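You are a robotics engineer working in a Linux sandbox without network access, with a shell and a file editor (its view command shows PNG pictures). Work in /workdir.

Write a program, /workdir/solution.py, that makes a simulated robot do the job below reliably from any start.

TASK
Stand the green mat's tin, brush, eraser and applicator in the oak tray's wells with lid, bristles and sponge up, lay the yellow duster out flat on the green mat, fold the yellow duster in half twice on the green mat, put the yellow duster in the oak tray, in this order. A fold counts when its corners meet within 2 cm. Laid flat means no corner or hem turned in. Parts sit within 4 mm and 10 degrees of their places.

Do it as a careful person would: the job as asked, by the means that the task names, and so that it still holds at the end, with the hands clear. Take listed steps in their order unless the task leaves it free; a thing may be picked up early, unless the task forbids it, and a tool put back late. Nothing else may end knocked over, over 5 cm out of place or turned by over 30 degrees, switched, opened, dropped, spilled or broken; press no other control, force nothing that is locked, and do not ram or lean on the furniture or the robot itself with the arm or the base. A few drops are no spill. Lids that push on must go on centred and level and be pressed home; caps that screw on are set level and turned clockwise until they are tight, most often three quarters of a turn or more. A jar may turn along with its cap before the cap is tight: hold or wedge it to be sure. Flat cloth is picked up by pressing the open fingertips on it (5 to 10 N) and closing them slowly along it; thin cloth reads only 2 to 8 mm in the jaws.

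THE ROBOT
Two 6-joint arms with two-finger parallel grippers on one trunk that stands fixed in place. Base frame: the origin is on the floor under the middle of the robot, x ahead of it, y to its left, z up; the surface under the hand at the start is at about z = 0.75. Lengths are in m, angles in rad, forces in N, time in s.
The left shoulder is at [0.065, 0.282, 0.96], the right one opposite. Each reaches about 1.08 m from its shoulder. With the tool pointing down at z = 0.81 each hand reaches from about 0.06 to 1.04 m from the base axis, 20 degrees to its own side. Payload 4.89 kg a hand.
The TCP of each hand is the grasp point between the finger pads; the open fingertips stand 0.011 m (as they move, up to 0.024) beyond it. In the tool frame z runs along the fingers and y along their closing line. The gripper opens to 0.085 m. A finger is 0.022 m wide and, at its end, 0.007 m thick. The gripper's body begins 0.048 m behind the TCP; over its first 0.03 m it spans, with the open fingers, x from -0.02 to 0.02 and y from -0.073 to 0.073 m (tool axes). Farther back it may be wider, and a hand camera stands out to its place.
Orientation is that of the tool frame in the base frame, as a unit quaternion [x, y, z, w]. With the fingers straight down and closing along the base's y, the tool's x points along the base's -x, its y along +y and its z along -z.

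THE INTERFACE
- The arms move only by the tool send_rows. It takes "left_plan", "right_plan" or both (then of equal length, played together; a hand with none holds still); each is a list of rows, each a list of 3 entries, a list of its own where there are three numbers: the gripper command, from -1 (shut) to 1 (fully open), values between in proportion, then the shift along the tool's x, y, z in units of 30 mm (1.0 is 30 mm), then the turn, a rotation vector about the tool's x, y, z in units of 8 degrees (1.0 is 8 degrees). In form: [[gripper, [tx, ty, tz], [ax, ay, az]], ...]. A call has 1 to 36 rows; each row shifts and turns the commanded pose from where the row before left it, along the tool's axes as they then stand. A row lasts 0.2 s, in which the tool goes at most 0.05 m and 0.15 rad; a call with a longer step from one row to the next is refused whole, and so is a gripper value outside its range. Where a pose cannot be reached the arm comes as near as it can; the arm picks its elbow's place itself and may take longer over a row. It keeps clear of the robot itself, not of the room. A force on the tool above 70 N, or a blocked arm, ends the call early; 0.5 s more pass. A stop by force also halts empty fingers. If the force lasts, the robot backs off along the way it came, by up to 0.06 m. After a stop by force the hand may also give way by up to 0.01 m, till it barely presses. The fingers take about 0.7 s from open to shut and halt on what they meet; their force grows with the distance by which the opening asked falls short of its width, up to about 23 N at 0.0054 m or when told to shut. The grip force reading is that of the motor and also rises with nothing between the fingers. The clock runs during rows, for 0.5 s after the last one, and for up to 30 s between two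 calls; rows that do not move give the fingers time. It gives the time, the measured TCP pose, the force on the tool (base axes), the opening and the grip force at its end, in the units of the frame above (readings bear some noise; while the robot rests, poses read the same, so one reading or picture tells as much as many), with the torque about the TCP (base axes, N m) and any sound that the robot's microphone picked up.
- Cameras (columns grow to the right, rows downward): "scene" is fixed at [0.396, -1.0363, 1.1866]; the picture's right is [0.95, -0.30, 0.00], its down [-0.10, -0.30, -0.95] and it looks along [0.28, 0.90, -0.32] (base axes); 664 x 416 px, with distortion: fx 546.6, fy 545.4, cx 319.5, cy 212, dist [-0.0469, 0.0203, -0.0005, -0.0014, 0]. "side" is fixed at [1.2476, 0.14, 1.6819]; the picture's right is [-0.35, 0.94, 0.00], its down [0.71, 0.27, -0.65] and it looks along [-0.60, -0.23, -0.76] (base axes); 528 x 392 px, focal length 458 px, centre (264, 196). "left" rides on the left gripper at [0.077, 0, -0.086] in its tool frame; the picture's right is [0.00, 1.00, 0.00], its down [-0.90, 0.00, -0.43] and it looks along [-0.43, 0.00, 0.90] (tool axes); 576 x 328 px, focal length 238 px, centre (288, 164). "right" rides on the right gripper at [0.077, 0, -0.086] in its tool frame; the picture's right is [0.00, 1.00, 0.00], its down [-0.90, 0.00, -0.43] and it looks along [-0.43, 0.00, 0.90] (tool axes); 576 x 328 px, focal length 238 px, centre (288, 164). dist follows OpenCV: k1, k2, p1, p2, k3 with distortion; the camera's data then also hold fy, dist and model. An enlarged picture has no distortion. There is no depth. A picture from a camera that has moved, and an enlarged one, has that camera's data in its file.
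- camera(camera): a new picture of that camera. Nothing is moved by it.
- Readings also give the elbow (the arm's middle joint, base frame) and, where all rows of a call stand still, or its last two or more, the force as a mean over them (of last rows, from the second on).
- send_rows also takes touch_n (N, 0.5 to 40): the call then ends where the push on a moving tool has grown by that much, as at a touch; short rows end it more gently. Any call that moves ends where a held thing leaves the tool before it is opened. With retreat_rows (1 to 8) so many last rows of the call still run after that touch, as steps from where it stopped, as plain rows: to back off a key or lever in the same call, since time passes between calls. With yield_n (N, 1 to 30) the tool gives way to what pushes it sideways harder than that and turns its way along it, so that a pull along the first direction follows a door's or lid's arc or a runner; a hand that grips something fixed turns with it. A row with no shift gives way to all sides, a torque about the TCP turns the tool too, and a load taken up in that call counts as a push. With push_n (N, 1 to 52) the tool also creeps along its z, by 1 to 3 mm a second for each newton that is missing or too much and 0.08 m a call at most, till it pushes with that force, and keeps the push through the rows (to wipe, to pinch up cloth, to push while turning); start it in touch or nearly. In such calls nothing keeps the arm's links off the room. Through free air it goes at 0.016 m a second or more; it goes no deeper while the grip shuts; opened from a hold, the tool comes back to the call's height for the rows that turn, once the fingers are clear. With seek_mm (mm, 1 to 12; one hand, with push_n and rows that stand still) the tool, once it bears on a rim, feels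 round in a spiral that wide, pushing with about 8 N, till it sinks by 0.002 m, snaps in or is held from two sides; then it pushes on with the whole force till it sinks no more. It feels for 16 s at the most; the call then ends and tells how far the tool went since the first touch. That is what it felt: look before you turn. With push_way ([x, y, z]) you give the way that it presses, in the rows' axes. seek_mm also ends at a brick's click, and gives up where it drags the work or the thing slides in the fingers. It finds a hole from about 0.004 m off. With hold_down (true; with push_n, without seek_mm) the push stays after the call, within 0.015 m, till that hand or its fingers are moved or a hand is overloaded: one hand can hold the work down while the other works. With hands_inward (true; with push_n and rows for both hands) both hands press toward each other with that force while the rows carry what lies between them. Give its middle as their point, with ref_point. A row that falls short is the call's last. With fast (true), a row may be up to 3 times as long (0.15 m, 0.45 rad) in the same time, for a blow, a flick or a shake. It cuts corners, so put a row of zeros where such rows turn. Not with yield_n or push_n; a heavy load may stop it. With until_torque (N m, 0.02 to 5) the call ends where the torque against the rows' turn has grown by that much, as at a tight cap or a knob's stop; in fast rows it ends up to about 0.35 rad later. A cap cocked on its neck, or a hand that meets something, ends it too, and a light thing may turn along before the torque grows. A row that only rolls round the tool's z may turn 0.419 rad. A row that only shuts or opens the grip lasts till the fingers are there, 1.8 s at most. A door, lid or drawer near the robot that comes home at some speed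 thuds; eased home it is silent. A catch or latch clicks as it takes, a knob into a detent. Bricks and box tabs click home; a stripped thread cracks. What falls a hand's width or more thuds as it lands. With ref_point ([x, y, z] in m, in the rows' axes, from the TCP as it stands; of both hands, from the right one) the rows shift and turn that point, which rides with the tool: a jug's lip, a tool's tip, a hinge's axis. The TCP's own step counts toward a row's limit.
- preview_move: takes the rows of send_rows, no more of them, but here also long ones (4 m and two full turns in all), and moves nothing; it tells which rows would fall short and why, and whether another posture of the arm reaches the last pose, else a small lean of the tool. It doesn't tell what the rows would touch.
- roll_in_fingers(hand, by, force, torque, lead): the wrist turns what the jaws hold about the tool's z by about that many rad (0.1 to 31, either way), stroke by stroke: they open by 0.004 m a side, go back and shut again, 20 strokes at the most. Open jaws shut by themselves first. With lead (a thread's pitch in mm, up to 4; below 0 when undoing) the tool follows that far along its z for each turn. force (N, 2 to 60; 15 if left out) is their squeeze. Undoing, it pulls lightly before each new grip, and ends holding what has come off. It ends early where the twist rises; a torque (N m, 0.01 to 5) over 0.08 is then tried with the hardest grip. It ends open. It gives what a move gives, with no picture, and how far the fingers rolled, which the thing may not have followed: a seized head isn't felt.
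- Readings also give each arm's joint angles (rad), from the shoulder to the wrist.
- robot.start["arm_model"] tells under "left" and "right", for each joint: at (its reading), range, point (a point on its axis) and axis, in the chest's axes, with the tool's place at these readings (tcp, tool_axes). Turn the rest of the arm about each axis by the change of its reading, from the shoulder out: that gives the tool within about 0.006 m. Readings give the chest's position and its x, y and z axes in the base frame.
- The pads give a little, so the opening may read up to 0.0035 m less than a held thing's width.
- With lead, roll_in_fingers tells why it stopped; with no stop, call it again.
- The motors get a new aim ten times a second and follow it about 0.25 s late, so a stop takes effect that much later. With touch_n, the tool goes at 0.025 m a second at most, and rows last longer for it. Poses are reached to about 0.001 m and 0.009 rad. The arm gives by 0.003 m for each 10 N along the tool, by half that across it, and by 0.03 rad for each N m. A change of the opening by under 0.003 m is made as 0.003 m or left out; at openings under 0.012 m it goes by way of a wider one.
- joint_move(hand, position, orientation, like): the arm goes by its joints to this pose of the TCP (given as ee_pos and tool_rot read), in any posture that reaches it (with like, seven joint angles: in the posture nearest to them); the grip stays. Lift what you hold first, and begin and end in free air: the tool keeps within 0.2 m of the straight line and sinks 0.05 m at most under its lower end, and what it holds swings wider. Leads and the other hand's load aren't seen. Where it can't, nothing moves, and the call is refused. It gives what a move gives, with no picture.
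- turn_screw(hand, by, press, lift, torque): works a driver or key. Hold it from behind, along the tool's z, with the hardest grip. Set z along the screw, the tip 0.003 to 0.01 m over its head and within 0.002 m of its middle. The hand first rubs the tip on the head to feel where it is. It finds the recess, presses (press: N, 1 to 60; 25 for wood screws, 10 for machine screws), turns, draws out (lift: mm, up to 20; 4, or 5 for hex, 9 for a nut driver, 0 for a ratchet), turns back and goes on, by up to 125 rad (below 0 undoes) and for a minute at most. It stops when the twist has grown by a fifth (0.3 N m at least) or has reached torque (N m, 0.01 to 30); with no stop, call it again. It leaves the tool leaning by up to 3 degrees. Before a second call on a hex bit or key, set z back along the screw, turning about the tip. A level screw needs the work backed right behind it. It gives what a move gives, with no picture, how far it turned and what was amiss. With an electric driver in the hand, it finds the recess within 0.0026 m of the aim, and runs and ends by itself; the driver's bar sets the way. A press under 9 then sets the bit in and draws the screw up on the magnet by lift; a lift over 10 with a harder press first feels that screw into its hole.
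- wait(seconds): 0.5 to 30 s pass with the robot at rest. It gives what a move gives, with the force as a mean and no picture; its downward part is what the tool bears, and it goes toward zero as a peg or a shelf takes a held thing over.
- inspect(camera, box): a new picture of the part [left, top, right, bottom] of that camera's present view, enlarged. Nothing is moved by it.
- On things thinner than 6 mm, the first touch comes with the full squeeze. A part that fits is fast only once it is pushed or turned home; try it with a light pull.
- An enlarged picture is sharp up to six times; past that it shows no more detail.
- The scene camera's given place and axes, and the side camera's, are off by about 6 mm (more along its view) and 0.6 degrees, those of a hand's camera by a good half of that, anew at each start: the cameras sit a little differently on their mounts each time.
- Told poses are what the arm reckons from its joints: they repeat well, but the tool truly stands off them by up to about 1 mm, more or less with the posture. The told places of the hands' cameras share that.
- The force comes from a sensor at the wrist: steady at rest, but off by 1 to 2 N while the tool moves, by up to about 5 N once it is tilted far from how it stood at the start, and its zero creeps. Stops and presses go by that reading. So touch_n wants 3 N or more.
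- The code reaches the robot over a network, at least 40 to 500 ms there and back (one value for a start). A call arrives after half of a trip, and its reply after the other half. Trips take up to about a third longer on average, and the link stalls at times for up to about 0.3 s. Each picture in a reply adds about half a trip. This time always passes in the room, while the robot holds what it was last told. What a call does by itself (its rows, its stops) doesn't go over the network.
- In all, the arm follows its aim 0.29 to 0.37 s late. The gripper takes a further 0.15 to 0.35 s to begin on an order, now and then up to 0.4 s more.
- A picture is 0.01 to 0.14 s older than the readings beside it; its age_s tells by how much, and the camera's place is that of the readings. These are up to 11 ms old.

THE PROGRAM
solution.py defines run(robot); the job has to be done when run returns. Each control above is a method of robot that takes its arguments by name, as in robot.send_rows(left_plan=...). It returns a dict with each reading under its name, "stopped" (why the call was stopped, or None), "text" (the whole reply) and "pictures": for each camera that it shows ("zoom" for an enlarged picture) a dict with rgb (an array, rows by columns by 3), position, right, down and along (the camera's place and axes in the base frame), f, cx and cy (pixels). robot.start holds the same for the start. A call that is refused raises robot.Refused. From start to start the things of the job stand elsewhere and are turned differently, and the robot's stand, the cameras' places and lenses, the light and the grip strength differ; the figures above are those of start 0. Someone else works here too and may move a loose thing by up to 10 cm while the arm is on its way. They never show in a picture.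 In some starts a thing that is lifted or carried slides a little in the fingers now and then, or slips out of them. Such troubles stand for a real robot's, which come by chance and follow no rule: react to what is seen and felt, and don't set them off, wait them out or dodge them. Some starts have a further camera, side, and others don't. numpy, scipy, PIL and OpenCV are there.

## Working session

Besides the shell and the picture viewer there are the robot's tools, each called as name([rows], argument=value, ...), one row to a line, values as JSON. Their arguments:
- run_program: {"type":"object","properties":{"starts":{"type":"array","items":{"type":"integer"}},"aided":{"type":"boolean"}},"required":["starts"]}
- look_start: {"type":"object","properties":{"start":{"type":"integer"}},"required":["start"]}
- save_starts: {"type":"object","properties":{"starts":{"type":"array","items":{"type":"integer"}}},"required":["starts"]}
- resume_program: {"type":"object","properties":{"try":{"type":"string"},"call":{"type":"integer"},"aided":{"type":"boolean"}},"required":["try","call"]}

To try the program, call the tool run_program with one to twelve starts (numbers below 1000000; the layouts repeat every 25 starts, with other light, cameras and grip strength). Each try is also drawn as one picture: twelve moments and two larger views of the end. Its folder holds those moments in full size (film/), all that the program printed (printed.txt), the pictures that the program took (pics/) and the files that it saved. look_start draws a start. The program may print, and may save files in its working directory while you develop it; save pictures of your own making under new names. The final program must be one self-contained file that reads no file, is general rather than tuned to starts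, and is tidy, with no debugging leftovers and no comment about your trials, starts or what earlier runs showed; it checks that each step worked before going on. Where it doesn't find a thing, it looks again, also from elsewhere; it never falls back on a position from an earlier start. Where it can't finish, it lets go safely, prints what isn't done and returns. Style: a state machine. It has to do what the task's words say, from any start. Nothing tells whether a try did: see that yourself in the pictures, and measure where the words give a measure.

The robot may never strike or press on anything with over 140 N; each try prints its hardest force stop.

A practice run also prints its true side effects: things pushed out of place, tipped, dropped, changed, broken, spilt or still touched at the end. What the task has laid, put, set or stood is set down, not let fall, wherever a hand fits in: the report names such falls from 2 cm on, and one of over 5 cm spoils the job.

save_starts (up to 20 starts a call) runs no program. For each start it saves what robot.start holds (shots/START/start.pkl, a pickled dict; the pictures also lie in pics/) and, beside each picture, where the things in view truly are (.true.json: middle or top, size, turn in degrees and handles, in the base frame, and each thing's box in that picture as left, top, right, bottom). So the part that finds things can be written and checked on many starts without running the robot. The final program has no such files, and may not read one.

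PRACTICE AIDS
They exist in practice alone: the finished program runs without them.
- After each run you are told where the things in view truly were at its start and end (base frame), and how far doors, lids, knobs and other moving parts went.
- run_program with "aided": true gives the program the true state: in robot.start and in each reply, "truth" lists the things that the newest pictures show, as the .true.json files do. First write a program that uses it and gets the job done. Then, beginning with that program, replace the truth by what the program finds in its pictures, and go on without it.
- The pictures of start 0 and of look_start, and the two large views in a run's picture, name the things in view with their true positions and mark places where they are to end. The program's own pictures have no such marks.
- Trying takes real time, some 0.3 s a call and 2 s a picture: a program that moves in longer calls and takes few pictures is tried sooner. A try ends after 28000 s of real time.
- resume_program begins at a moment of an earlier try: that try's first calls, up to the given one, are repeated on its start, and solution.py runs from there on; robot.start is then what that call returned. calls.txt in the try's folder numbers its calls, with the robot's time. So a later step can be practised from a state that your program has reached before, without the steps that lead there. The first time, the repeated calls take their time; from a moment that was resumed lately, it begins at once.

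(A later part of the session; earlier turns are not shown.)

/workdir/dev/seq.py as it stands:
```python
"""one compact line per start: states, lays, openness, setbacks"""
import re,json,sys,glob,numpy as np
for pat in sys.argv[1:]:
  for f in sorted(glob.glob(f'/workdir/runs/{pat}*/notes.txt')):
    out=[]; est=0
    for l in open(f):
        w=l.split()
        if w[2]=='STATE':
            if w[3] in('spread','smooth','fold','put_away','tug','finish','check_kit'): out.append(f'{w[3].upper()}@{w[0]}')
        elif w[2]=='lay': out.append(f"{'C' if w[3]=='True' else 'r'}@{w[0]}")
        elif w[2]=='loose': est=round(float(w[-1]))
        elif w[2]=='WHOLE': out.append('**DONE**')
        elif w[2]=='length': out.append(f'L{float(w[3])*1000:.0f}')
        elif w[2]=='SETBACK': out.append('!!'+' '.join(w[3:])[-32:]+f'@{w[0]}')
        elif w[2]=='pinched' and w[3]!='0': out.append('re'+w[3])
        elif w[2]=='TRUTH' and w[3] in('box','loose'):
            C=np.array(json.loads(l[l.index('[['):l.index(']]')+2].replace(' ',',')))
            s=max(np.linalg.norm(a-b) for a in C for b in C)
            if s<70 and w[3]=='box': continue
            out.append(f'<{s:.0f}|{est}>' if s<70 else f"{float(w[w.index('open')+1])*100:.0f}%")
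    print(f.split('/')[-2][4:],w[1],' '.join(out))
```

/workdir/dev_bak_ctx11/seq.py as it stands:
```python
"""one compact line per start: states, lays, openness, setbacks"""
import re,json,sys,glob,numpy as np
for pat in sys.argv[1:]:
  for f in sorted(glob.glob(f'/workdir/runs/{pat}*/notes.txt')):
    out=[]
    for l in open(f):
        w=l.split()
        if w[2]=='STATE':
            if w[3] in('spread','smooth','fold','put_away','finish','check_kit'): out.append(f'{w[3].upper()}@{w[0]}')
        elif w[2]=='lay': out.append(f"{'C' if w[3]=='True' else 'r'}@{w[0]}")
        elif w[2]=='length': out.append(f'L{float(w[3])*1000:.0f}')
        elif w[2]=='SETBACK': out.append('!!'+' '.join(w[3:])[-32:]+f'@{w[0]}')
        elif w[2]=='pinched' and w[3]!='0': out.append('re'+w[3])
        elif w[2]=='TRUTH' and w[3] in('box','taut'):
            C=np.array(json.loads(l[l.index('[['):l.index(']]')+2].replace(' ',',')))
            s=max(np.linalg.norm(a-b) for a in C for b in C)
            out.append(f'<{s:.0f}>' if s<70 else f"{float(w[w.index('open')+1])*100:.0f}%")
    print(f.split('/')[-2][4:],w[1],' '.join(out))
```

run_program(starts=[1,3,4,5,8,12,13,14,18,20], aided=true)

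```text
start 1: the program ran to its end; ended at 1294 s after 552 calls; force stops 0; side effects: none; picture: runs/082_start1/film.png
truly, at the start (base frame, m): red dubbin tin middle [0.709, 0.241, 0.773], turned -167.0 degrees; goat-hair buffing brush middle [0.67, 0.138, 0.779], turned -46.0 degrees; sponge-tipped applicator middle [0.692, 0.008, 0.794], turned -90.0 degrees; suede eraser middle [0.641, 0.055, 0.781], turned 1.0 degrees; yellow duster middle [0.73, 0.434, 0.765], its own corners [[0.626, 0.467, 0.751], [0.628, 0.387, 0.76], [0.809, 0.44, 0.751], [0.78, 0.547, 0.753]], 33% lying open; green mat top [0.85, -0.21, 0.759], turned 180.0 degrees; oak tray top [0.958, 0.125, 0.765], turned 180.0 degrees; steel applicator holder middle [0.692, 0.008, 0.766], turned -90.0 degrees; green mat middle [0.85, -0.09, 0.754], turned -90.0 degrees; oak valet tray middle [0.912, 0.125, 0.774], turned -90.0 degrees; black polish lid middle [0.96, 0.31, 0.764], turned -80.0 degrees; canvas white lid middle [0.95, 0.41, 0.764], turned -105.0 degrees; black polish tin middle [0.96, 0.31, 0.758], turned -80.0 degrees; canvas white tin middle [0.95, 0.41, 0.758], turned -105.0 degrees
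truly, at the end (base frame, m): red dubbin tin middle [0.814, 0.189, 0.779], turned -161.0 degrees; goat-hair buffing brush middle [0.791, 0.086, 0.785], turned -90.0 degrees; sponge-tipped applicator middle [0.837, 0.052, 0.796], turned -48.0 degrees; suede eraser middle [0.836, 0.11, 0.787], turned -89.0 degrees; yellow duster middle [0.778, -0.212, 0.763], its own corners [[0.649, -0.064, 0.76], [0.863, -0.167, 0.761], [0.799, -0.427, 0.768], [0.893, -0.169, 0.759]], 53% lying open; green mat top [0.85, -0.21, 0.759], turned 180.0 degrees; oak tray top [0.958, 0.125, 0.765], turned 180.0 degrees
stow: it has been moved
fold: a hand was stopped: the arm fell short of its aim
Not done: the duster is not laid flat
Not done: the duster is not folded twice
Not done: the duster is not in the tray

start 3: the program ran to its end; ended at 1373 s after 613 calls; force stops 0; side effects: none; picture: runs/082_start3/film.png
truly, at the start (base frame, m): red dubbin tin middle [0.692, 0.165, 0.773], turned -90.0 degrees; goat-hair buffing brush middle [0.69, 0.087, 0.779], turned -4.0 degrees; sponge-tipped applicator middle [0.692, -0.042, 0.794], turned -90.0 degrees; suede eraser middle [0.709, 0.012, 0.781], turned -175.0 degrees; yellow duster middle [0.755, 0.303, 0.766], its own corners [[0.657, 0.342, 0.751], [0.661, 0.261, 0.758], [0.848, 0.306, 0.751], [0.777, 0.405, 0.751]], 29% lying open; green mat top [0.85, -0.26, 0.759], turned 180.0 degrees; oak tray top [0.958, 0.075, 0.765], turned 180.0 degrees; steel applicator holder middle [0.692, -0.042, 0.766], turned -90.0 degrees; canvas white lid middle [0.95, 0.36, 0.764], turned -105.0 degrees; green mat middle [0.85, -0.14, 0.754], turned -90.0 degrees; canvas white tin middle [0.95, 0.36, 0.758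], turned -105.0 degrees; black polish dauber middle [0.962, 0.48, 0.764], turned 10.0 degrees
truly, at the end (base frame, m): red dubbin tin middle [0.815, 0.14, 0.779], turned -69.0 degrees; goat-hair buffing brush middle [0.792, 0.037, 0.785], turned -91.0 degrees; sponge-tipped applicator middle [0.836, 0.001, 0.796], turned -49.0 degrees; suede eraser middle [0.836, 0.061, 0.787], turned 90.0 degrees; yellow duster middle [0.779, -0.262, 0.764], its own corners [[0.663, -0.09, 0.771], [0.878, -0.213, 0.76], [0.801, -0.467, 0.76], [0.848, -0.222, 0.76]], 50% lying open; green mat top [0.85, -0.26, 0.759], turned 180.0 degrees; oak tray top [0.958, 0.075, 0.765], turned 180.0 degrees
fold: a hand was stopped: the arm fell short of its aim
fold: a hand was stopped: the arm fell short of its aim
fold: a hand was stopped: the arm fell short of its aim
spread: the duster is not in the fingers
spread: the duster is not seen to hang from the hand
spread: the duster is not seen to hang from the hand
Not done: the duster is not laid flat
Not done: the duster is not folded twice
Not done: the duster is not in the tray

start 4: the program ran to its end; ended at 1279 s after 600 calls; force stops 0; side effects: none; picture: runs/082_start4/film.png
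truly, at the start (base frame, m): red dubbin tin middle [0.698, 0.041, 0.773], turned -107.0 degrees; goat-hair buffing brush middle [0.69, -0.063, 0.779], turned -4.0 degrees; sponge-tipped applicator middle [0.692, -0.192, 0.794], turned -90.0 degrees; suede eraser middle [0.657, -0.116, 0.781], turned -102.0 degrees; yellow duster middle [0.744, 0.194, 0.766], its own corners [[0.623, 0.215, 0.757], [0.657, 0.143, 0.761], [0.831, 0.201, 0.751], [0.744, 0.295, 0.751]], 29% lying open; green mat top [0.85, -0.41, 0.759], turned 180.0 degrees; oak tray top [0.958, -0.075, 0.765], turned 180.0 degrees; steel applicator holder middle [0.692, -0.192, 0.766], turned -90.0 degrees; green mat middle [0.85, -0.29, 0.754], turned -90.0 degrees
truly, at the end (base frame, m): red dubbin tin middle [0.814, -0.013, 0.779], turned -66.0 degrees; goat-hair buffing brush middle [0.792, -0.113, 0.785], turned 90.0 degrees; sponge-tipped applicator middle [0.836, -0.148, 0.796], turned -110.0 degrees; suede eraser middle [0.837, -0.089, 0.787], turned -90.0 degrees; yellow duster middle [0.743, -0.444, 0.761], its own corners [[0.583, -0.343, 0.745], [0.7, -0.585, 0.77], [0.915, -0.55, 0.76], [0.829, -0.272, 0.762]], 85% lying open; green mat top [0.85, -0.41, 0.759], turned 180.0 degrees; oak tray top [0.958, -0.075, 0.765], turned 180.0 degrees
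Not done: the duster is not laid flat
Not done: the duster is not folded twice
Not done: the duster is not in the tray

start 5: the program ran to its end; ended at 1333 s after 577 calls; force stops 0; side effects: none; picture: runs/082_start5/film.png
truly, at the start (base frame, m): red dubbin tin middle [0.536, 0.186, 0.773], turned 81.0 degrees; goat-hair buffing brush middle [0.54, 0.087, 0.779], turned -4.0 degrees; sponge-tipped applicator middle [0.542, -0.042, 0.794], turned -90.0 degrees; suede eraser middle [0.482, -0.088, 0.781], turned -158.0 degrees; yellow duster middle [0.61, 0.346, 0.766], its own corners [[0.518, 0.379, 0.751], [0.513, 0.301, 0.76], [0.711, 0.342, 0.751], [0.696, 0.426, 0.751]], 32% lying open; green mat top [0.7, -0.26, 0.759], turned 180.0 degrees; oak tray top [0.808, 0.075, 0.765], turned 180.0 degrees; steel applicator holder middle [0.542, -0.042, 0.766], turned -90.0 degrees; canvas white lid middle [0.8, 0.36, 0.764], turned -105.0 degrees; canvas white tin middle [0.8, 0.36, 0.758], turned -105.0 degrees; green mat middle [0.7, -0.14, 0.754], turned -90.0 degrees; black polish lid middle [0.81, 0.26, 0.764], turned -80.0 degrees; black polish tin middle [0.81, 0.26, 0.758], turned -80.0 degrees; black polish dauber middle [0.812, 0.48, 0.764], turned 10.0 degrees; oak valet tray middle [0.762, 0.075, 0.774], turned -90.0 degrees; white-bristled dauber middle [0.813, 0.54, 0.764], turned 5.0 degrees
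truly, at the end (base frame, m): red dubbin tin middle [0.665, 0.139, 0.779], turned 101.0 degrees; goat-hair buffing brush middle [0.641, 0.036, 0.785], turned -90.0 degrees; sponge-tipped applicator middle [0.686, 0.001, 0.796], turned -51.0 degrees; suede eraser middle [0.687, 0.062, 0.787], turned 90.0 degrees; yellow duster middle [0.639, -0.253, 0.766], its own corners [[0.764, -0.223, 0.76], [0.517, -0.104, 0.76], [0.724, -0.17, 0.759], [0.668, -0.454, 0.762]], 47% lying open; green mat top [0.7, -0.26, 0.759], turned 180.0 degrees; oak tray top [0.808, 0.075, 0.765], turned -180.0 degrees; beige rag middle [0.642, -0.619, 0.767], its own corners [[0.653, -0.625, 0.753], [0.725, -0.666, 0.753], [0.574, -0.722, 0.757], [0.57, -0.579, 0.753]], 38% lying open
stow: it had to be stood level on the mat first
fold: a hand was stopped: the arm fell short of its aim
Not done: the duster is not laid flat
Not done: the duster is not folded twice
Not done: the duster is not in the tray

start 8: the program ran to its end; ended at 316 s after 215 calls; force stops 0; side effects: none; picture: runs/082_start8/film.png
truly, at the start (base frame, m): red dubbin tin middle [0.559, 0.079, 0.773], turned -118.0 degrees; goat-hair buffing brush middle [0.572, -0.036, 0.779], turned -144.0 degrees; sponge-tipped applicator middle [0.592, -0.142, 0.794], turned -90.0 degrees; suede eraser middle [0.537, -0.202, 0.781], turned -55.0 degrees; yellow duster middle [0.632, 0.245, 0.766], its own corners [[0.56, 0.294, 0.751], [0.531, 0.218, 0.76], [0.722, 0.226, 0.751], [0.71, 0.33, 0.751]], 30% lying open; green mat top [0.75, -0.36, 0.759], turned 180.0 degrees; oak tray top [0.858, -0.025, 0.765], turned 180.0 degrees; steel applicator holder middle [0.592, -0.142, 0.766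], turned -90.0 degrees; green mat middle [0.75, -0.24, 0.754], turned -90.0 degrees; black polish lid middle [0.86, 0.16, 0.764], turned -80.0 degrees; oak valet tray middle [0.812, -0.025, 0.774], turned -90.0 degrees; canvas white lid middle [0.85, 0.26, 0.764], turned -105.0 degrees; black polish tin middle [0.86, 0.16, 0.758], turned -80.0 degrees; canvas white tin middle [0.85, 0.26, 0.758], turned -105.0 degrees
truly, at the end (base frame, m): red dubbin tin middle [0.715, 0.039, 0.779], turned -77.0 degrees; goat-hair buffing brush middle [0.691, -0.061, 0.791], turned 91.0 degrees; sponge-tipped applicator middle [0.592, -0.142, 0.794], turned -90.0 degrees; suede eraser middle [0.537, -0.202, 0.781], turned -55.0 degrees; yellow duster middle [0.632, 0.245, 0.766], its own corners [[0.56, 0.294, 0.751], [0.531, 0.218, 0.76], [0.722, 0.226, 0.751], [0.71, 0.33, 0.751]], 30% lying open; green mat top [0.75, -0.36, 0.759], turned 180.0 degrees; oak tray top [0.858, -0.025, 0.765], turned 180.0 degrees
stow: it does not stand in its well
stow: it was not found
stow: it was not found
stow: it was not found
stow: it was not found
stow: it was not found
stow: it was not found
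stow: it was not found
stow: it was not found
stow: it was not found
stow: it was not found
stow: it was not found
stow: it was not found
stow: it was not found
stow: it was not found
stow: it was not found
stow: it was not found
stow: it was not found
stow: it was not found
Not done: the kit is not in its wells
Not done: the duster is not laid flat
Not done: the duster is not folded twice
Not done: the duster is not in the tray

start 12: the program ran to its end; ended at 1276 s after 595 calls; force stops 0; side effects: none; picture: runs/082_start12/film.png
truly, at the start (base frame, m): red dubbin tin middle [0.595, 0.165, 0.773], turned 38.0 degrees; goat-hair buffing brush middle [0.64, 0.087, 0.779], turned -4.0 degrees; sponge-tipped applicator middle [0.642, -0.042, 0.794], turned -90.0 degrees; suede eraser middle [0.606, 0.03, 0.781], turned -43.0 degrees; yellow duster middle [0.71, 0.305, 0.766], its own corners [[0.605, 0.318, 0.767], [0.624, 0.246, 0.758], [0.807, 0.33, 0.751], [0.699, 0.389, 0.751]], 29% lying open; green mat top [0.8, -0.26, 0.759], turned 180.0 degrees; oak tray top [0.908, 0.075, 0.765], turned 180.0 degrees; steel applicator holder middle [0.642, -0.042, 0.766], turned -90.0 degrees; green mat middle [0.8, -0.14, 0.754], turned -90.0 degrees; canvas white lid middle [0.9, 0.36, 0.764], turned -105.0 degrees; canvas white tin middle [0.9, 0.36, 0.758], turned -105.0 degrees; black polish dauber middle [0.912, 0.48, 0.764], turned 10.0 degrees; black polish lid middle [0.91, 0.26, 0.764], turned -80.0 degrees; oak valet tray middle [0.862, 0.075, 0.774], turned -90.0 degrees; black polish tin middle [0.91, 0.26, 0.758], turned -80.0 degrees; white-bristled dauber middle [0.913, 0.54, 0.764], turned 5.0 degrees
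truly, at the end (base frame, m): red dubbin tin middle [0.765, 0.139, 0.779], turned 59.0 degrees; goat-hair buffing brush middle [0.741, 0.037, 0.785], turned -90.0 degrees; sponge-tipped applicator middle [0.786, 0.001, 0.796], turned -51.0 degrees; suede eraser middle [0.787, 0.061, 0.787], turned -90.0 degrees; yellow duster middle [0.68, -0.236, 0.758], its own corners [[0.543, -0.113, 0.715], [0.56, -0.393, 0.765], [0.844, -0.364, 0.771], [0.802, -0.083, 0.76]], 94% lying open; green mat top [0.8, -0.26, 0.759], turned 180.0 degrees; oak tray top [0.908, 0.075, 0.765], turned 180.0 degrees
fold: a hand was stopped: the arm fell short of its aim
fold: a hand was stopped: the arm fell short of its aim
fold: a hand was stopped: the arm fell short of its aim
Not done: the duster is not laid flat
Not done: the duster is not folded twice
Not done: the duster is not in the tray

start 13: the program ran to its end; ended at 1265 s after 552 calls; force stops 0; side effects: none; picture: runs/082_start13/film.png
truly, at the start (base frame, m): red dubbin tin middle [0.513, 0.155, 0.773], turned 53.0 degrees; goat-hair buffing brush middle [0.54, 0.037, 0.779], turned -4.0 degrees; sponge-tipped applicator middle [0.542, -0.092, 0.794], turned -90.0 degrees; suede eraser middle [0.485, -0.148, 0.781], turned -125.0 degrees; yellow duster middle [0.602, 0.3, 0.768], its own corners [[0.517, 0.341, 0.756], [0.508, 0.257, 0.759], [0.698, 0.309, 0.751], [0.612, 0.407, 0.751]], 27% lying open; green mat top [0.7, -0.31, 0.759], turned 180.0 degrees; oak tray top [0.808, 0.025, 0.765], turned 180.0 degrees; steel applicator holder middle [0.542, -0.092, 0.766], turned -90.0 degrees; canvas white lid middle [0.8, 0.31, 0.764], turned -105.0 degrees; canvas white tin middle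 [0.8, 0.31, 0.758], turned -105.0 degrees; black polish dauber middle [0.812, 0.43, 0.764], turned 10.0 degrees; green mat middle [0.7, -0.19, 0.754], turned -90.0 degrees; white-bristled dauber middle [0.813, 0.49, 0.764], turned 5.0 degrees; black polish lid middle [0.81, 0.21, 0.764], turned -80.0 degrees; black polish tin middle [0.81, 0.21, 0.758], turned -80.0 degrees; neutral wax lid middle [0.91, 0.36, 0.764], turned -90.0 degrees
truly, at the end (base frame, m): red dubbin tin middle [0.665, 0.09, 0.779], turned 93.0 degrees; goat-hair buffing brush middle [0.642, -0.013, 0.785], turned -90.0 degrees; sponge-tipped applicator middle [0.687, -0.049, 0.796], turned -50.0 degrees; suede eraser middle [0.686, 0.011, 0.787], turned -90.0 degrees; yellow duster middle [0.68, -0.29, 0.761], its own corners [[0.825, -0.147, 0.763], [0.54, -0.157, 0.76], [0.529, -0.43, 0.764], [0.821, -0.437, 0.76]], 96% lying open; green mat top [0.7, -0.31, 0.759], turned 180.0 degrees; oak tray top [0.808, 0.025, 0.765], turned 180.0 degrees
stow: it had to be stood level on the mat first
stow: it had to be stood level on the mat first
fold: a hand was stopped: the arm fell short of its aim
fold: a hand was stopped: the arm fell short of its aim
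Not done: the duster is not laid flat
Not done: the duster is not folded twice
Not done: the duster is not in the tray

start 14: the program ran to its end; ended at 1267 s after 631 calls; force stops 0; side effects: none; picture: runs/082_start14/film.png
truly, at the start (base frame, m): red dubbin tin middle [0.569, 0.167, 0.772], turned -39.0 degrees; goat-hair buffing brush middle [0.556, 0.05, 0.779], turned -123.0 degrees; sponge-tipped applicator middle [0.592, -0.092, 0.794], turned -90.0 degrees; suede eraser middle [0.592, -0.027, 0.781], turned -10.0 degrees; yellow duster middle [0.64, 0.336, 0.767], its own corners [[0.547, 0.338, 0.751], [0.563, 0.262, 0.76], [0.737, 0.366, 0.751], [0.657, 0.458, 0.751]], 28% lying open; green mat top [0.75, -0.31, 0.759], turned 180.0 degrees; oak tray top [0.858, 0.025, 0.765], turned 180.0 degrees; steel applicator holder middle [0.592, -0.092, 0.766], turned -90.0 degrees; green mat middle [0.75, -0.19, 0.754], turned -90.0 degrees; oak valet tray middle [0.812, 0.025, 0.774], turned -90.0 degrees; canvas white lid middle [0.85, 0.31, 0.764], turned -105.0 degrees; canvas white tin middle [0.85, 0.31, 0.758], turned -105.0 degrees; black polish dauber middle [0.862, 0.43, 0.764], turned 10.0 degrees
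truly, at the end (base frame, m): red dubbin tin middle [0.714, 0.089, 0.779], turned -73.0 degrees; goat-hair buffing brush middle [0.691, -0.013, 0.785], turned -90.0 degrees; sponge-tipped applicator middle [0.737, -0.049, 0.796], turned -49.0 degrees; suede eraser middle [0.736, 0.01, 0.787], turned -90.0 degrees; yellow duster middle [0.658, -0.288, 0.763], its own corners [[0.832, -0.402, 0.76], [0.594, -0.445, 0.774], [0.565, -0.16, 0.76], [0.737, -0.131, 0.76]], 80% lying open; green mat top [0.75, -0.31, 0.759], turned -180.0 degrees; oak tray top [0.858, 0.025, 0.765], turned -180.0 degrees
stow: it had to be stood level on the mat first
fold: a hand was stopped: the arm fell short of its aim
fold: a hand was stopped: the arm fell short of its aim
fold: a hand was stopped: the arm fell short of its aim
fold: a hand was stopped: the arm fell short of its aim
Not done: the duster is not laid flat
Not done: the duster is not folded twice
Not done: the duster is not in the tray

start 18: the program ran to its end; ended at 1258 s after 617 calls; force stops 0; side effects: none; picture: runs/082_start18/film.png
truly, at the start (base frame, m): red dubbin tin middle [0.626, 0.123, 0.773], turned -157.0 degrees; goat-hair buffing brush middle [0.64, 0.037, 0.779], turned -4.0 degrees; sponge-tipped applicator middle [0.642, -0.092, 0.794], turned -90.0 degrees; suede eraser middle [0.59, -0.051, 0.781], turned 61.0 degrees; yellow duster middle [0.667, 0.306, 0.77], its own corners [[0.584, 0.334, 0.755], [0.58, 0.26, 0.76], [0.769, 0.305, 0.751], [0.673, 0.401, 0.758]], 24% lying open; green mat top [0.8, -0.31, 0.759], turned 180.0 degrees; oak tray top [0.908, 0.025, 0.765], turned 180.0 degrees; steel applicator holder middle [0.642, -0.092, 0.766], turned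 -90.0 degrees; green mat middle [0.8, -0.19, 0.754], turned -90.0 degrees; oak valet tray middle [0.862, 0.025, 0.774], turned -90.0 degrees; black polish dauber middle [0.912, 0.43, 0.764], turned 10.0 degrees; canvas white lid middle [0.9, 0.31, 0.764], turned -105.0 degrees; white-bristled dauber middle [0.913, 0.49, 0.764], turned 5.0 degrees; canvas white tin middle [0.9, 0.31, 0.758], turned -105.0 degrees; black polish lid middle [0.91, 0.21, 0.764], turned -80.0 degrees; black polish tin middle [0.91, 0.21, 0.758], turned -80.0 degrees
truly, at the end (base frame, m): red dubbin tin middle [0.764, 0.088, 0.779], turned -134.0 degrees; goat-hair buffing brush middle [0.741, -0.014, 0.785], turned -90.0 degrees; sponge-tipped applicator middle [0.786, -0.048, 0.796], turned -51.0 degrees; suede eraser middle [0.786, 0.01, 0.787], turned 90.0 degrees; yellow duster middle [0.677, -0.231, 0.764], its own corners [[0.608, -0.291, 0.777], [0.622, -0.287, 0.773], [0.607, -0.294, 0.763], [0.612, -0.302, 0.759]], 26% lying open; green mat top [0.8, -0.31, 0.759], turned 180.0 degrees; oak tray top [0.908, 0.025, 0.765], turned 180.0 degrees
check_fold: the folds' corners do not meet on the mat
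Not done: the duster is not folded twice
Not done: the duster is not in the tray

start 20: the program ran to its end; ended at 1278 s after 588 calls; force stops 0; side effects: none; picture: runs/082_start20/film.png
truly, at the start (base frame, m): red dubbin tin middle [0.654, 0.109, 0.773], turned -142.0 degrees; goat-hair buffing brush middle [0.611, -0.043, 0.779], turned -93.0 degrees; sponge-tipped applicator middle [0.642, -0.142, 0.794], turned -90.0 degrees; suede eraser middle [0.589, -0.167, 0.781], turned -71.0 degrees; yellow duster middle [0.697, 0.272, 0.767], its own corners [[0.594, 0.292, 0.767], [0.609, 0.218, 0.76], [0.791, 0.275, 0.751], [0.755, 0.376, 0.759]], 28% lying open; green mat top [0.8, -0.36, 0.759], turned 180.0 degrees; oak tray top [0.908, -0.025, 0.765], turned 180.0 degrees; green mat middle [0.8, -0.24, 0.754], turned -90.0 degrees; steel applicator holder middle [0.642, -0.142, 0.766], turned -90.0 degrees; canvas white lid middle [0.9, 0.26, 0.764], turned -105.0 degrees; canvas white tin middle [0.9, 0.26, 0.758], turned -105.0 degrees; oak valet tray middle [0.862, -0.025, 0.774], turned -90.0 degrees; black polish dauber middle [0.912, 0.38, 0.764], turned 10.0 degrees; black polish lid middle [0.91, 0.16, 0.764], turned -80.0 degrees; black polish tin middle [0.91, 0.16, 0.758], turned -80.0 degrees; white-bristled dauber middle [0.913, 0.44, 0.764], turned 5.0 degrees
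truly, at the end (base frame, m): red dubbin tin middle [0.765, 0.038, 0.779], turned -123.0 degrees; goat-hair buffing brush middle [0.741, -0.063, 0.785], turned -90.0 degrees; sponge-tipped applicator middle [0.787, -0.098, 0.796], turned -110.0 degrees; suede eraser middle [0.787, -0.039, 0.787], turned -90.0 degrees; yellow duster middle [0.748, -0.339, 0.761], its own corners [[0.905, -0.476, 0.764], [0.878, -0.185, 0.76], [0.602, -0.203, 0.78], [0.614, -0.481, 0.76]], 97% lying open; green mat top [0.801, -0.36, 0.759], turned 180.0 degrees; oak tray top [0.909, -0.025, 0.765], turned 180.0 degrees
fold: a hand was stopped: the arm fell short of its aim
fold: a hand was stopped: the arm fell short of its aim
Not done: the duster is not laid flat
Not done: the duster is not folded twice
Not done: the duster is not in the tray
```

```bash
cd /workdir/dev && ls && wc -l p*.py && ./py seq.py 082
```

```text
__pycache__
base.py
build.py
cam.py
dbg.py
e1.py
e10.py
e11.py
e12.py
e13.py
e14.py
e15.py
e16.py
e17.py
e18.py
e2.py
e20.py
e3.py
e4.py
e5.py
e6.py
e7.py
e8.py
e9.py
ed.py
kin.py
ll.py
mont.py
nn.py
off.py
offc.py
p1_motion.py
p2_vision.py
p3_shapes.py
p4_eyes.py
p5_kit.py
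p6_outline.py
p7_cloth.py
p8_duster.py
p9_job.py
pa.py
pb.py
pc.py
pic.py
py
queue
rj.txt
rs.py
seq.py
show.py
stackset.py
x.py
   191 p1_motion.py
   152 p2_vision.py
   187 p3_shapes.py
    95 p4_eyes.py
   246 p5_kit.py
   151 p6_outline.py
   244 p7_cloth.py
   425 p8_duster.py
   196 p9_job.py
     8 pa.py
    30 pb.py
    40 pc.py
     8 pic.py
  1973 total
start1 t=1288 !!it has been moved@60 CHECK_KIT@138 SPREAD@157 L297 L287 L314 L336 56% r@243 64% SPREAD@259 re1 L359 51% r@301 67% r@317 re1 53% SPREAD@338 L289 L343 47% r@389 80% SPREAD@406 L380 50% r@441 88% C@458 96% SMOOTH@474 96% SMOOTH@491 97% FOLD@505 !!d: the arm fell short of its aim@517 SPREAD@522 L371
start12 t=1271 CHECK_KIT@122 SPREAD@141 L382 58% r@179 re1 91% C@200 97% SMOOTH@216 100% FOLD@233 !!d: the arm fell short of its aim@245 SPREAD@250 L359 50% r@285 re1 86% C@307 98% SMOOTH@323 99% C@340 100% SMOOTH@356 100% FOLD@370 !!d: the arm fell short of its aim@382 SPREAD@387 L339 55% r@422 87% C@439 95% SMOOTH@455 96% C@469 97% SMOOTH@485 98% FOLD@499 !!d: the arm fell short of its aim@511 SPREAD@516 L303 L384 47% r@564 91% r@581
start13 t=1260 !! be stood level on the mat first@42 !! be stood level on the mat first@112 CHECK_KIT@164 SPREAD@183 L372 53% r@218 76% r@234 85% C@251 97% SMOOTH@267 98% FOLD@281 !!d: the arm fell short of its aim@293 SPREAD@298 L310 L360 53% r@349 46% r@369 79% r@386 85% r@403 95% SMOOTH@420 96% SMOOTH@434 96% FOLD@448 !!d: the arm fell short of its aim@460 SPREAD@465 L359 47% r@503 86% C@520 95% SMOOTH@536 96% SMOOTH@550
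start14 t=1262 !! be stood level on the mat first@43 CHECK_KIT@146 SPREAD@165 L328 L338 55% r@217 90% C@234 98% SMOOTH@251 99% FOLD@265 !!d: the arm fell short of its aim@277 SPREAD@282 L365 59% r@317 85% C@334 99% SMOOTH@350 99% FOLD@364 !!d: the arm fell short of its aim@376 SPREAD@381 L342 52% r@419 88% C@435 97% SMOOTH@451 98% FOLD@465 !!d: the arm fell short of its aim@477 SPREAD@482 L364 60% r@517 86% r@534 96% SMOOTH@551 98% FOLD@565 !!d: the arm fell short of its aim@577 SPREAD@582 L377 56% r@617
start18 t=1252 CHECK_KIT@124 SPREAD@143 L348 48% r@181 83% C@201 96% SMOOTH@217 95% C@234 89% r@251 95% C@268 96% SMOOTH@285 100% SPREAD@302 re1 L368 46% r@347 95% C@364 94% SMOOTH@381 96% SMOOTH@395 96% C@409 96% SMOOTH@425 98% FOLD@439 <28|12> <29|5> !!' corners do not meet on the mat@492 SPREAD@495 L340 54% r@537 91% C@554 95% SMOOTH@570 96% FOLD@584
start20 t=1272 CHECK_KIT@141 SPREAD@145 L343 51% r@181 46% SPREAD@201 L341 49% r@239 96% C@255 95% SMOOTH@272 98% C@289 99% SMOOTH@305 99% FOLD@319 !!d: the arm fell short of its aim@331 SPREAD@336 L352 48% r@374 92% C@393 93% SMOOTH@409 97% SMOOTH@423 97% r@437 96% C@454 97% SMOOTH@470 99% FOLD@484 !!d: the arm fell short of its aim@496 SPREAD@501 L358 53% r@539 86% r@556 97% C@573
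start3 t=1368 CHECK_KIT@126 SPREAD@145 L315 L344 52% r@199 re1 84% C@220 97% SMOOTH@236 98% FOLD@250 !!d: the arm fell short of its aim@262 SPREAD@267 L358 55% r@299 82% C@315 97% SMOOTH@331 98% FOLD@345 !!d: the arm fell short of its aim@357 SPREAD@362 L356 47% r@397 86% C@414 97% SMOOTH@431 99% FOLD@445 !!d: the arm fell short of its aim@457 SPREAD@462 !!the duster is not in the fingers@473 SPREAD@477 L254 !!s not seen to hang from the hand@509 SPREAD@518 !!s not seen to hang from the hand@541 SPREAD@550 L304 L320 L354
start4 t=1274 CHECK_KIT@140 SPREAD@144 L315 L336 53% r@196 78% r@213 82% r@230 78% r@247 81% SPREAD@264 L380 50% SPREAD@299 L296 L340 54% r@353 78% SPREAD@370 L354 55% r@415 80% r@432 86% r@449 93% r@466 96% r@483 89% SPREAD@500 L357 51% r@544 81% r@561 89% r@581 re1
start5 t=1327 !! be stood level on the mat first@94 CHECK_KIT@142 SPREAD@161 L327 L335 53% r@212 85% C@229 97% SMOOTH@246 97% SMOOTH@263 97% FOLD@277 !!d: the arm fell short of its aim@289 SPREAD@293 L382 49% r@328 79% r@345 84% C@361 95% SMOOTH@377 95% SMOOTH@391 95% C@405 95% SMOOTH@421 96% SMOOTH@438 96% C@452 96% SMOOTH@468 97% SMOOTH@482 97% SPREAD@496 L320 L242 L316 L336
start8 t=311 !!it does not stand in its well@75 !!it was not found@84 !!it was not found@93 !!it was not found@96 !!it was not found@99 !!it was not found@108 !!it was not found@111 !!it was not found@114 !!it was not found@123 !!it was not found@132 !!it was not found@141 !!it was not found@150 !!it was not found@159 !!it was not found@168 !!it was not found@177 !!it was not found@186 !!it was not found@195 !!it was not found@204 !!it was not found@213
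```

```bash
cd /workdir/dev && cat p1_motion.py
```

```text
import contextlib
import math

import cv2
import numpy as np
from scipy import ndimage, optimize
from scipy.spatial.transform import Rotation

# ---------------------------------------------------------------- geometry

HANDS = ("left", "right")
OTHER = {"left": "right", "right": "left"}
SIDE = {"left": 1.0, "right": -1.0}
SHOULDER = {h: np.array([0.06, 0.42 * SIDE[h], 0.96]) for h in HANDS}
WRIST_OFFSET, WRIST_LINK, TOOL_LENGTH = 0.134, 0.100, 0.242
MAX_SPAN = 0.800            # shoulder to wrist, a little short of a straight elbow
MAX_ROLL = 2.95             # of the last joint
OPEN = 0.085
UP = np.array([0.0, 0.0, 1.0])
CAMERA_AT = np.array([0.077, 0.0, -0.086])
CAMERA_AXES = Rotation.from_euler("zy", [math.pi / 2, -0.445]).as_matrix()   # right, down, along
CAMERA_PITCH = 0.445  # build: drop


def unit(v):
    v = np.asarray(v, float)
    return v / max(np.linalg.norm(v), 1e-12)


def capped(v, length):
    return unit(v) * min(np.linalg.norm(v), length)


def heading(v):
    return math.atan2(v[1], v[0])


def along(angle):
    return np.array([math.cos(angle), math.sin(angle)])


def across(v):
    return np.array([-v[1], v[0]])


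def at(xy, z):
    return np.array([xy[0], xy[1], z])


def wrap(angle, period=2 * math.pi):
    return (angle + period / 2) % period - period / 2


def apart(a, b):
    return float(np.linalg.norm(np.asarray(a) - np.asarray(b)))


def turn(rotvec):
    return Rotation.from_rotvec(rotvec).as_matrix()


def tool(yaw=0.0, lean=(0.0, 0.0)):
    """Fingers down, camera behind the heading `yaw`, then the tips leant along `lean` (rad)."""
    return turn([lean[1], -lean[0], 0.0]) @ turn(UP * yaw) @ np.diag([-1.0, 1.0, -1.0])


def fingertip(gap):
    """How far the fingertips stand beyond the TCP at this opening."""
    return float(np.interp(gap, [0, 0.02, 0.04, 0.06, OPEN], [0.0239, 0.0241, 0.0222, 0.0187, 0.011]))


def posture(hand, p, rot):
    """Shoulder-to-wrist span, last joint's angle and distance from the wrist's singularity."""
    w = p - TOOL_LENGTH * rot[:, 2] - SHOULDER[hand]
    swing = heading(w) + SIDE[hand] * math.asin(min(1.0, WRIST_OFFSET / math.hypot(w[0], w[1])))
    ahead, normal = at(along(swing), 0), at(across(along(swing)), 0)
    link = np.cross(rot[:, 2], normal)
    freedom = np.linalg.norm(link)
    elbow_side = w - WRIST_LINK * link / freedom
    roll = math.atan2(link @ rot[:, 1], -link @ rot[:, 0])
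    return math.hypot(elbow_side @ ahead, elbow_side[2]), roll, freedom


def reachable(hand, p, rot):
    span, roll, freedom = posture(hand, p, rot)
    return 0.2 < span <= MAX_SPAN and abs(roll) <= MAX_ROLL and freedom > 0.3


def outward(hand, p):
    return unit((np.asarray(p)[:2] - SHOULDER[hand][:2]))


def reaching(hand, p, yaw, lean=(0.0, 0.0)):
    """The tool's axes for `yaw` and `lean`, leant outward as far as it takes to reach p."""
    for extra in np.arange(0.0, 1.5, 0.02):
        rot = tool(yaw, np.asarray(lean) + extra * outward(hand, p))
        if posture(hand, p, rot)[0] <= MAX_SPAN:
            break
    return rot


def segment(hand, start, goal, step, rows=None):
    """Poses on the straight way between two poses, rolling the way that the last joint allows."""
    (p, rot), (q, end) = start, goal
    axis = np.cross(rot[:, 2], end[:, 2])
    swing = unit(axis) * math.atan2(np.linalg.norm(axis), rot[:, 2] @ end[:, 2])
    rest = (turn(swing) @ rot).T @ end
    twist = math.atan2(rest[1, 0], rest[0, 0])
    rolled = posture(hand, q, end)[1] - posture(hand, p, rot)[1]
    twist += 2 * math.pi * round((rolled - twist) / (2 * math.pi))
    angle = math.hypot(np.linalg.norm(swing), twist)
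    n = rows or max(1, math.ceil(apart(p, q) / step), math.ceil(angle / 0.14))
    return [(p + (q - p) * k / n, turn(swing * k / n) @ rot @ turn(UP * twist * k / n))
            for k in range(1, n + 1)]


# ---------------------------------------------------------------- the robot

class Setback(Exception):
    """A step did not turn out as planned."""


class Rig:
    """Absolute moves and pictures on top of the robot's relative rows."""

    def __init__(self, robot):
        self.robot = robot
        self.reply = robot.start
        self.aim = {h: self.pose(h) for h in HANDS}
        self.asked = {h: min(OPEN, self.gap(h)) for h in HANDS}

    def pose(self, hand):
        return (np.array(self.reply[hand + "_ee_pos"], float),
                Rotation.from_quat(self.reply[hand + "_tool_rot"]).as_matrix())

    def gap(self, hand):
        return float(self.reply[hand + "_finger_gap"])

    def force(self, hand):
        return np.array(self.reply[hand + "_wrist_force"], float)

    def play(self, paths, gaps=None, **options):
        """Run lists of poses (and openings), one row each; returns why it stopped, or None."""
        count = max(len(path) for path in paths.values())
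        for first in range(0, count, 36):
            plans = {}
            for hand, path in paths.items():
                plans[hand + "_plan"] = plan = []
                for k in range(first, min(first + 36, count)):
                    (p, rot), (q, end) = self.aim[hand], path[min(k, len(path) - 1)]
                    if gaps and hand in gaps:
                        self.asked[hand] = gaps[hand][min(k, len(gaps[hand]) - 1)]
                    shift, twist = capped(rot.T @ (q - p), 0.049), capped(Rotation.from_matrix(rot.T @ end).as_rotvec(), 0.149)
                    plan.append([float(np.clip(2 * self.asked[hand] / OPEN - 1, -1, 1)),
                                 (shift / 0.03).tolist(), (twist / math.radians(8)).tolist()])
                    self.aim[hand] = (p + rot @ shift, rot @ turn(twist))
            self.reply = self.robot.send_rows(**plans, **options)
            stopped = self.reply["stopped"]
            misses = {hand: apart(self.aim[hand][0], self.pose(hand)[0]) for hand in paths}
            if not stopped and "push_n" not in options and max(misses.values()) > 0.02:
                stopped = "the arm fell short of its aim"
            for hand in paths:
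                if stopped or "push_n" in options or misses[hand] > 0.006:
                    self.aim[hand] = self.pose(hand)
            if stopped:
                return stopped
        return None

    def route(self, ways, step=0.045):
        """Rows through each hand's list of poses; the hands pass their poses together."""
        paths = {hand: [] for hand in ways}
        for k in range(max(len(poses) for poses in ways.values())):
            legs = {hand: (paths[hand][-1] if paths[hand] else self.aim[hand], poses[min(k, len(poses) - 1)])
                    for hand, poses in ways.items()}
            rows = max(len(segment(hand, *leg, step)) for hand, leg in legs.items())
            for hand, leg in legs.items():
                paths[hand] += segment(hand, *leg, step, rows)
        return paths

    def go(self, hand, *poses, step=0.045, gap=None, **options):
        return self.play(self.route({hand: poses}, step), None if gap is None else {hand: [gap]}, **options)

    def fingers(self, hands, gaps):
        return self.play({h: [self.aim[h]] * len(gaps) for h in hands}, {h: gaps for h in hands})

    def settle(self, hand, pose):
        """Brings the hand to a pose and takes out most of what the arm sags by."""
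        self.go(hand, pose, pose, pose, pose)
        miss = pose[0] - self.pose(hand)[0]
        if 0.0005 < np.linalg.norm(miss) < 0.006:
            self.go(hand, *[(pose[0] + 0.7 * miss, pose[1])] * 3)
```

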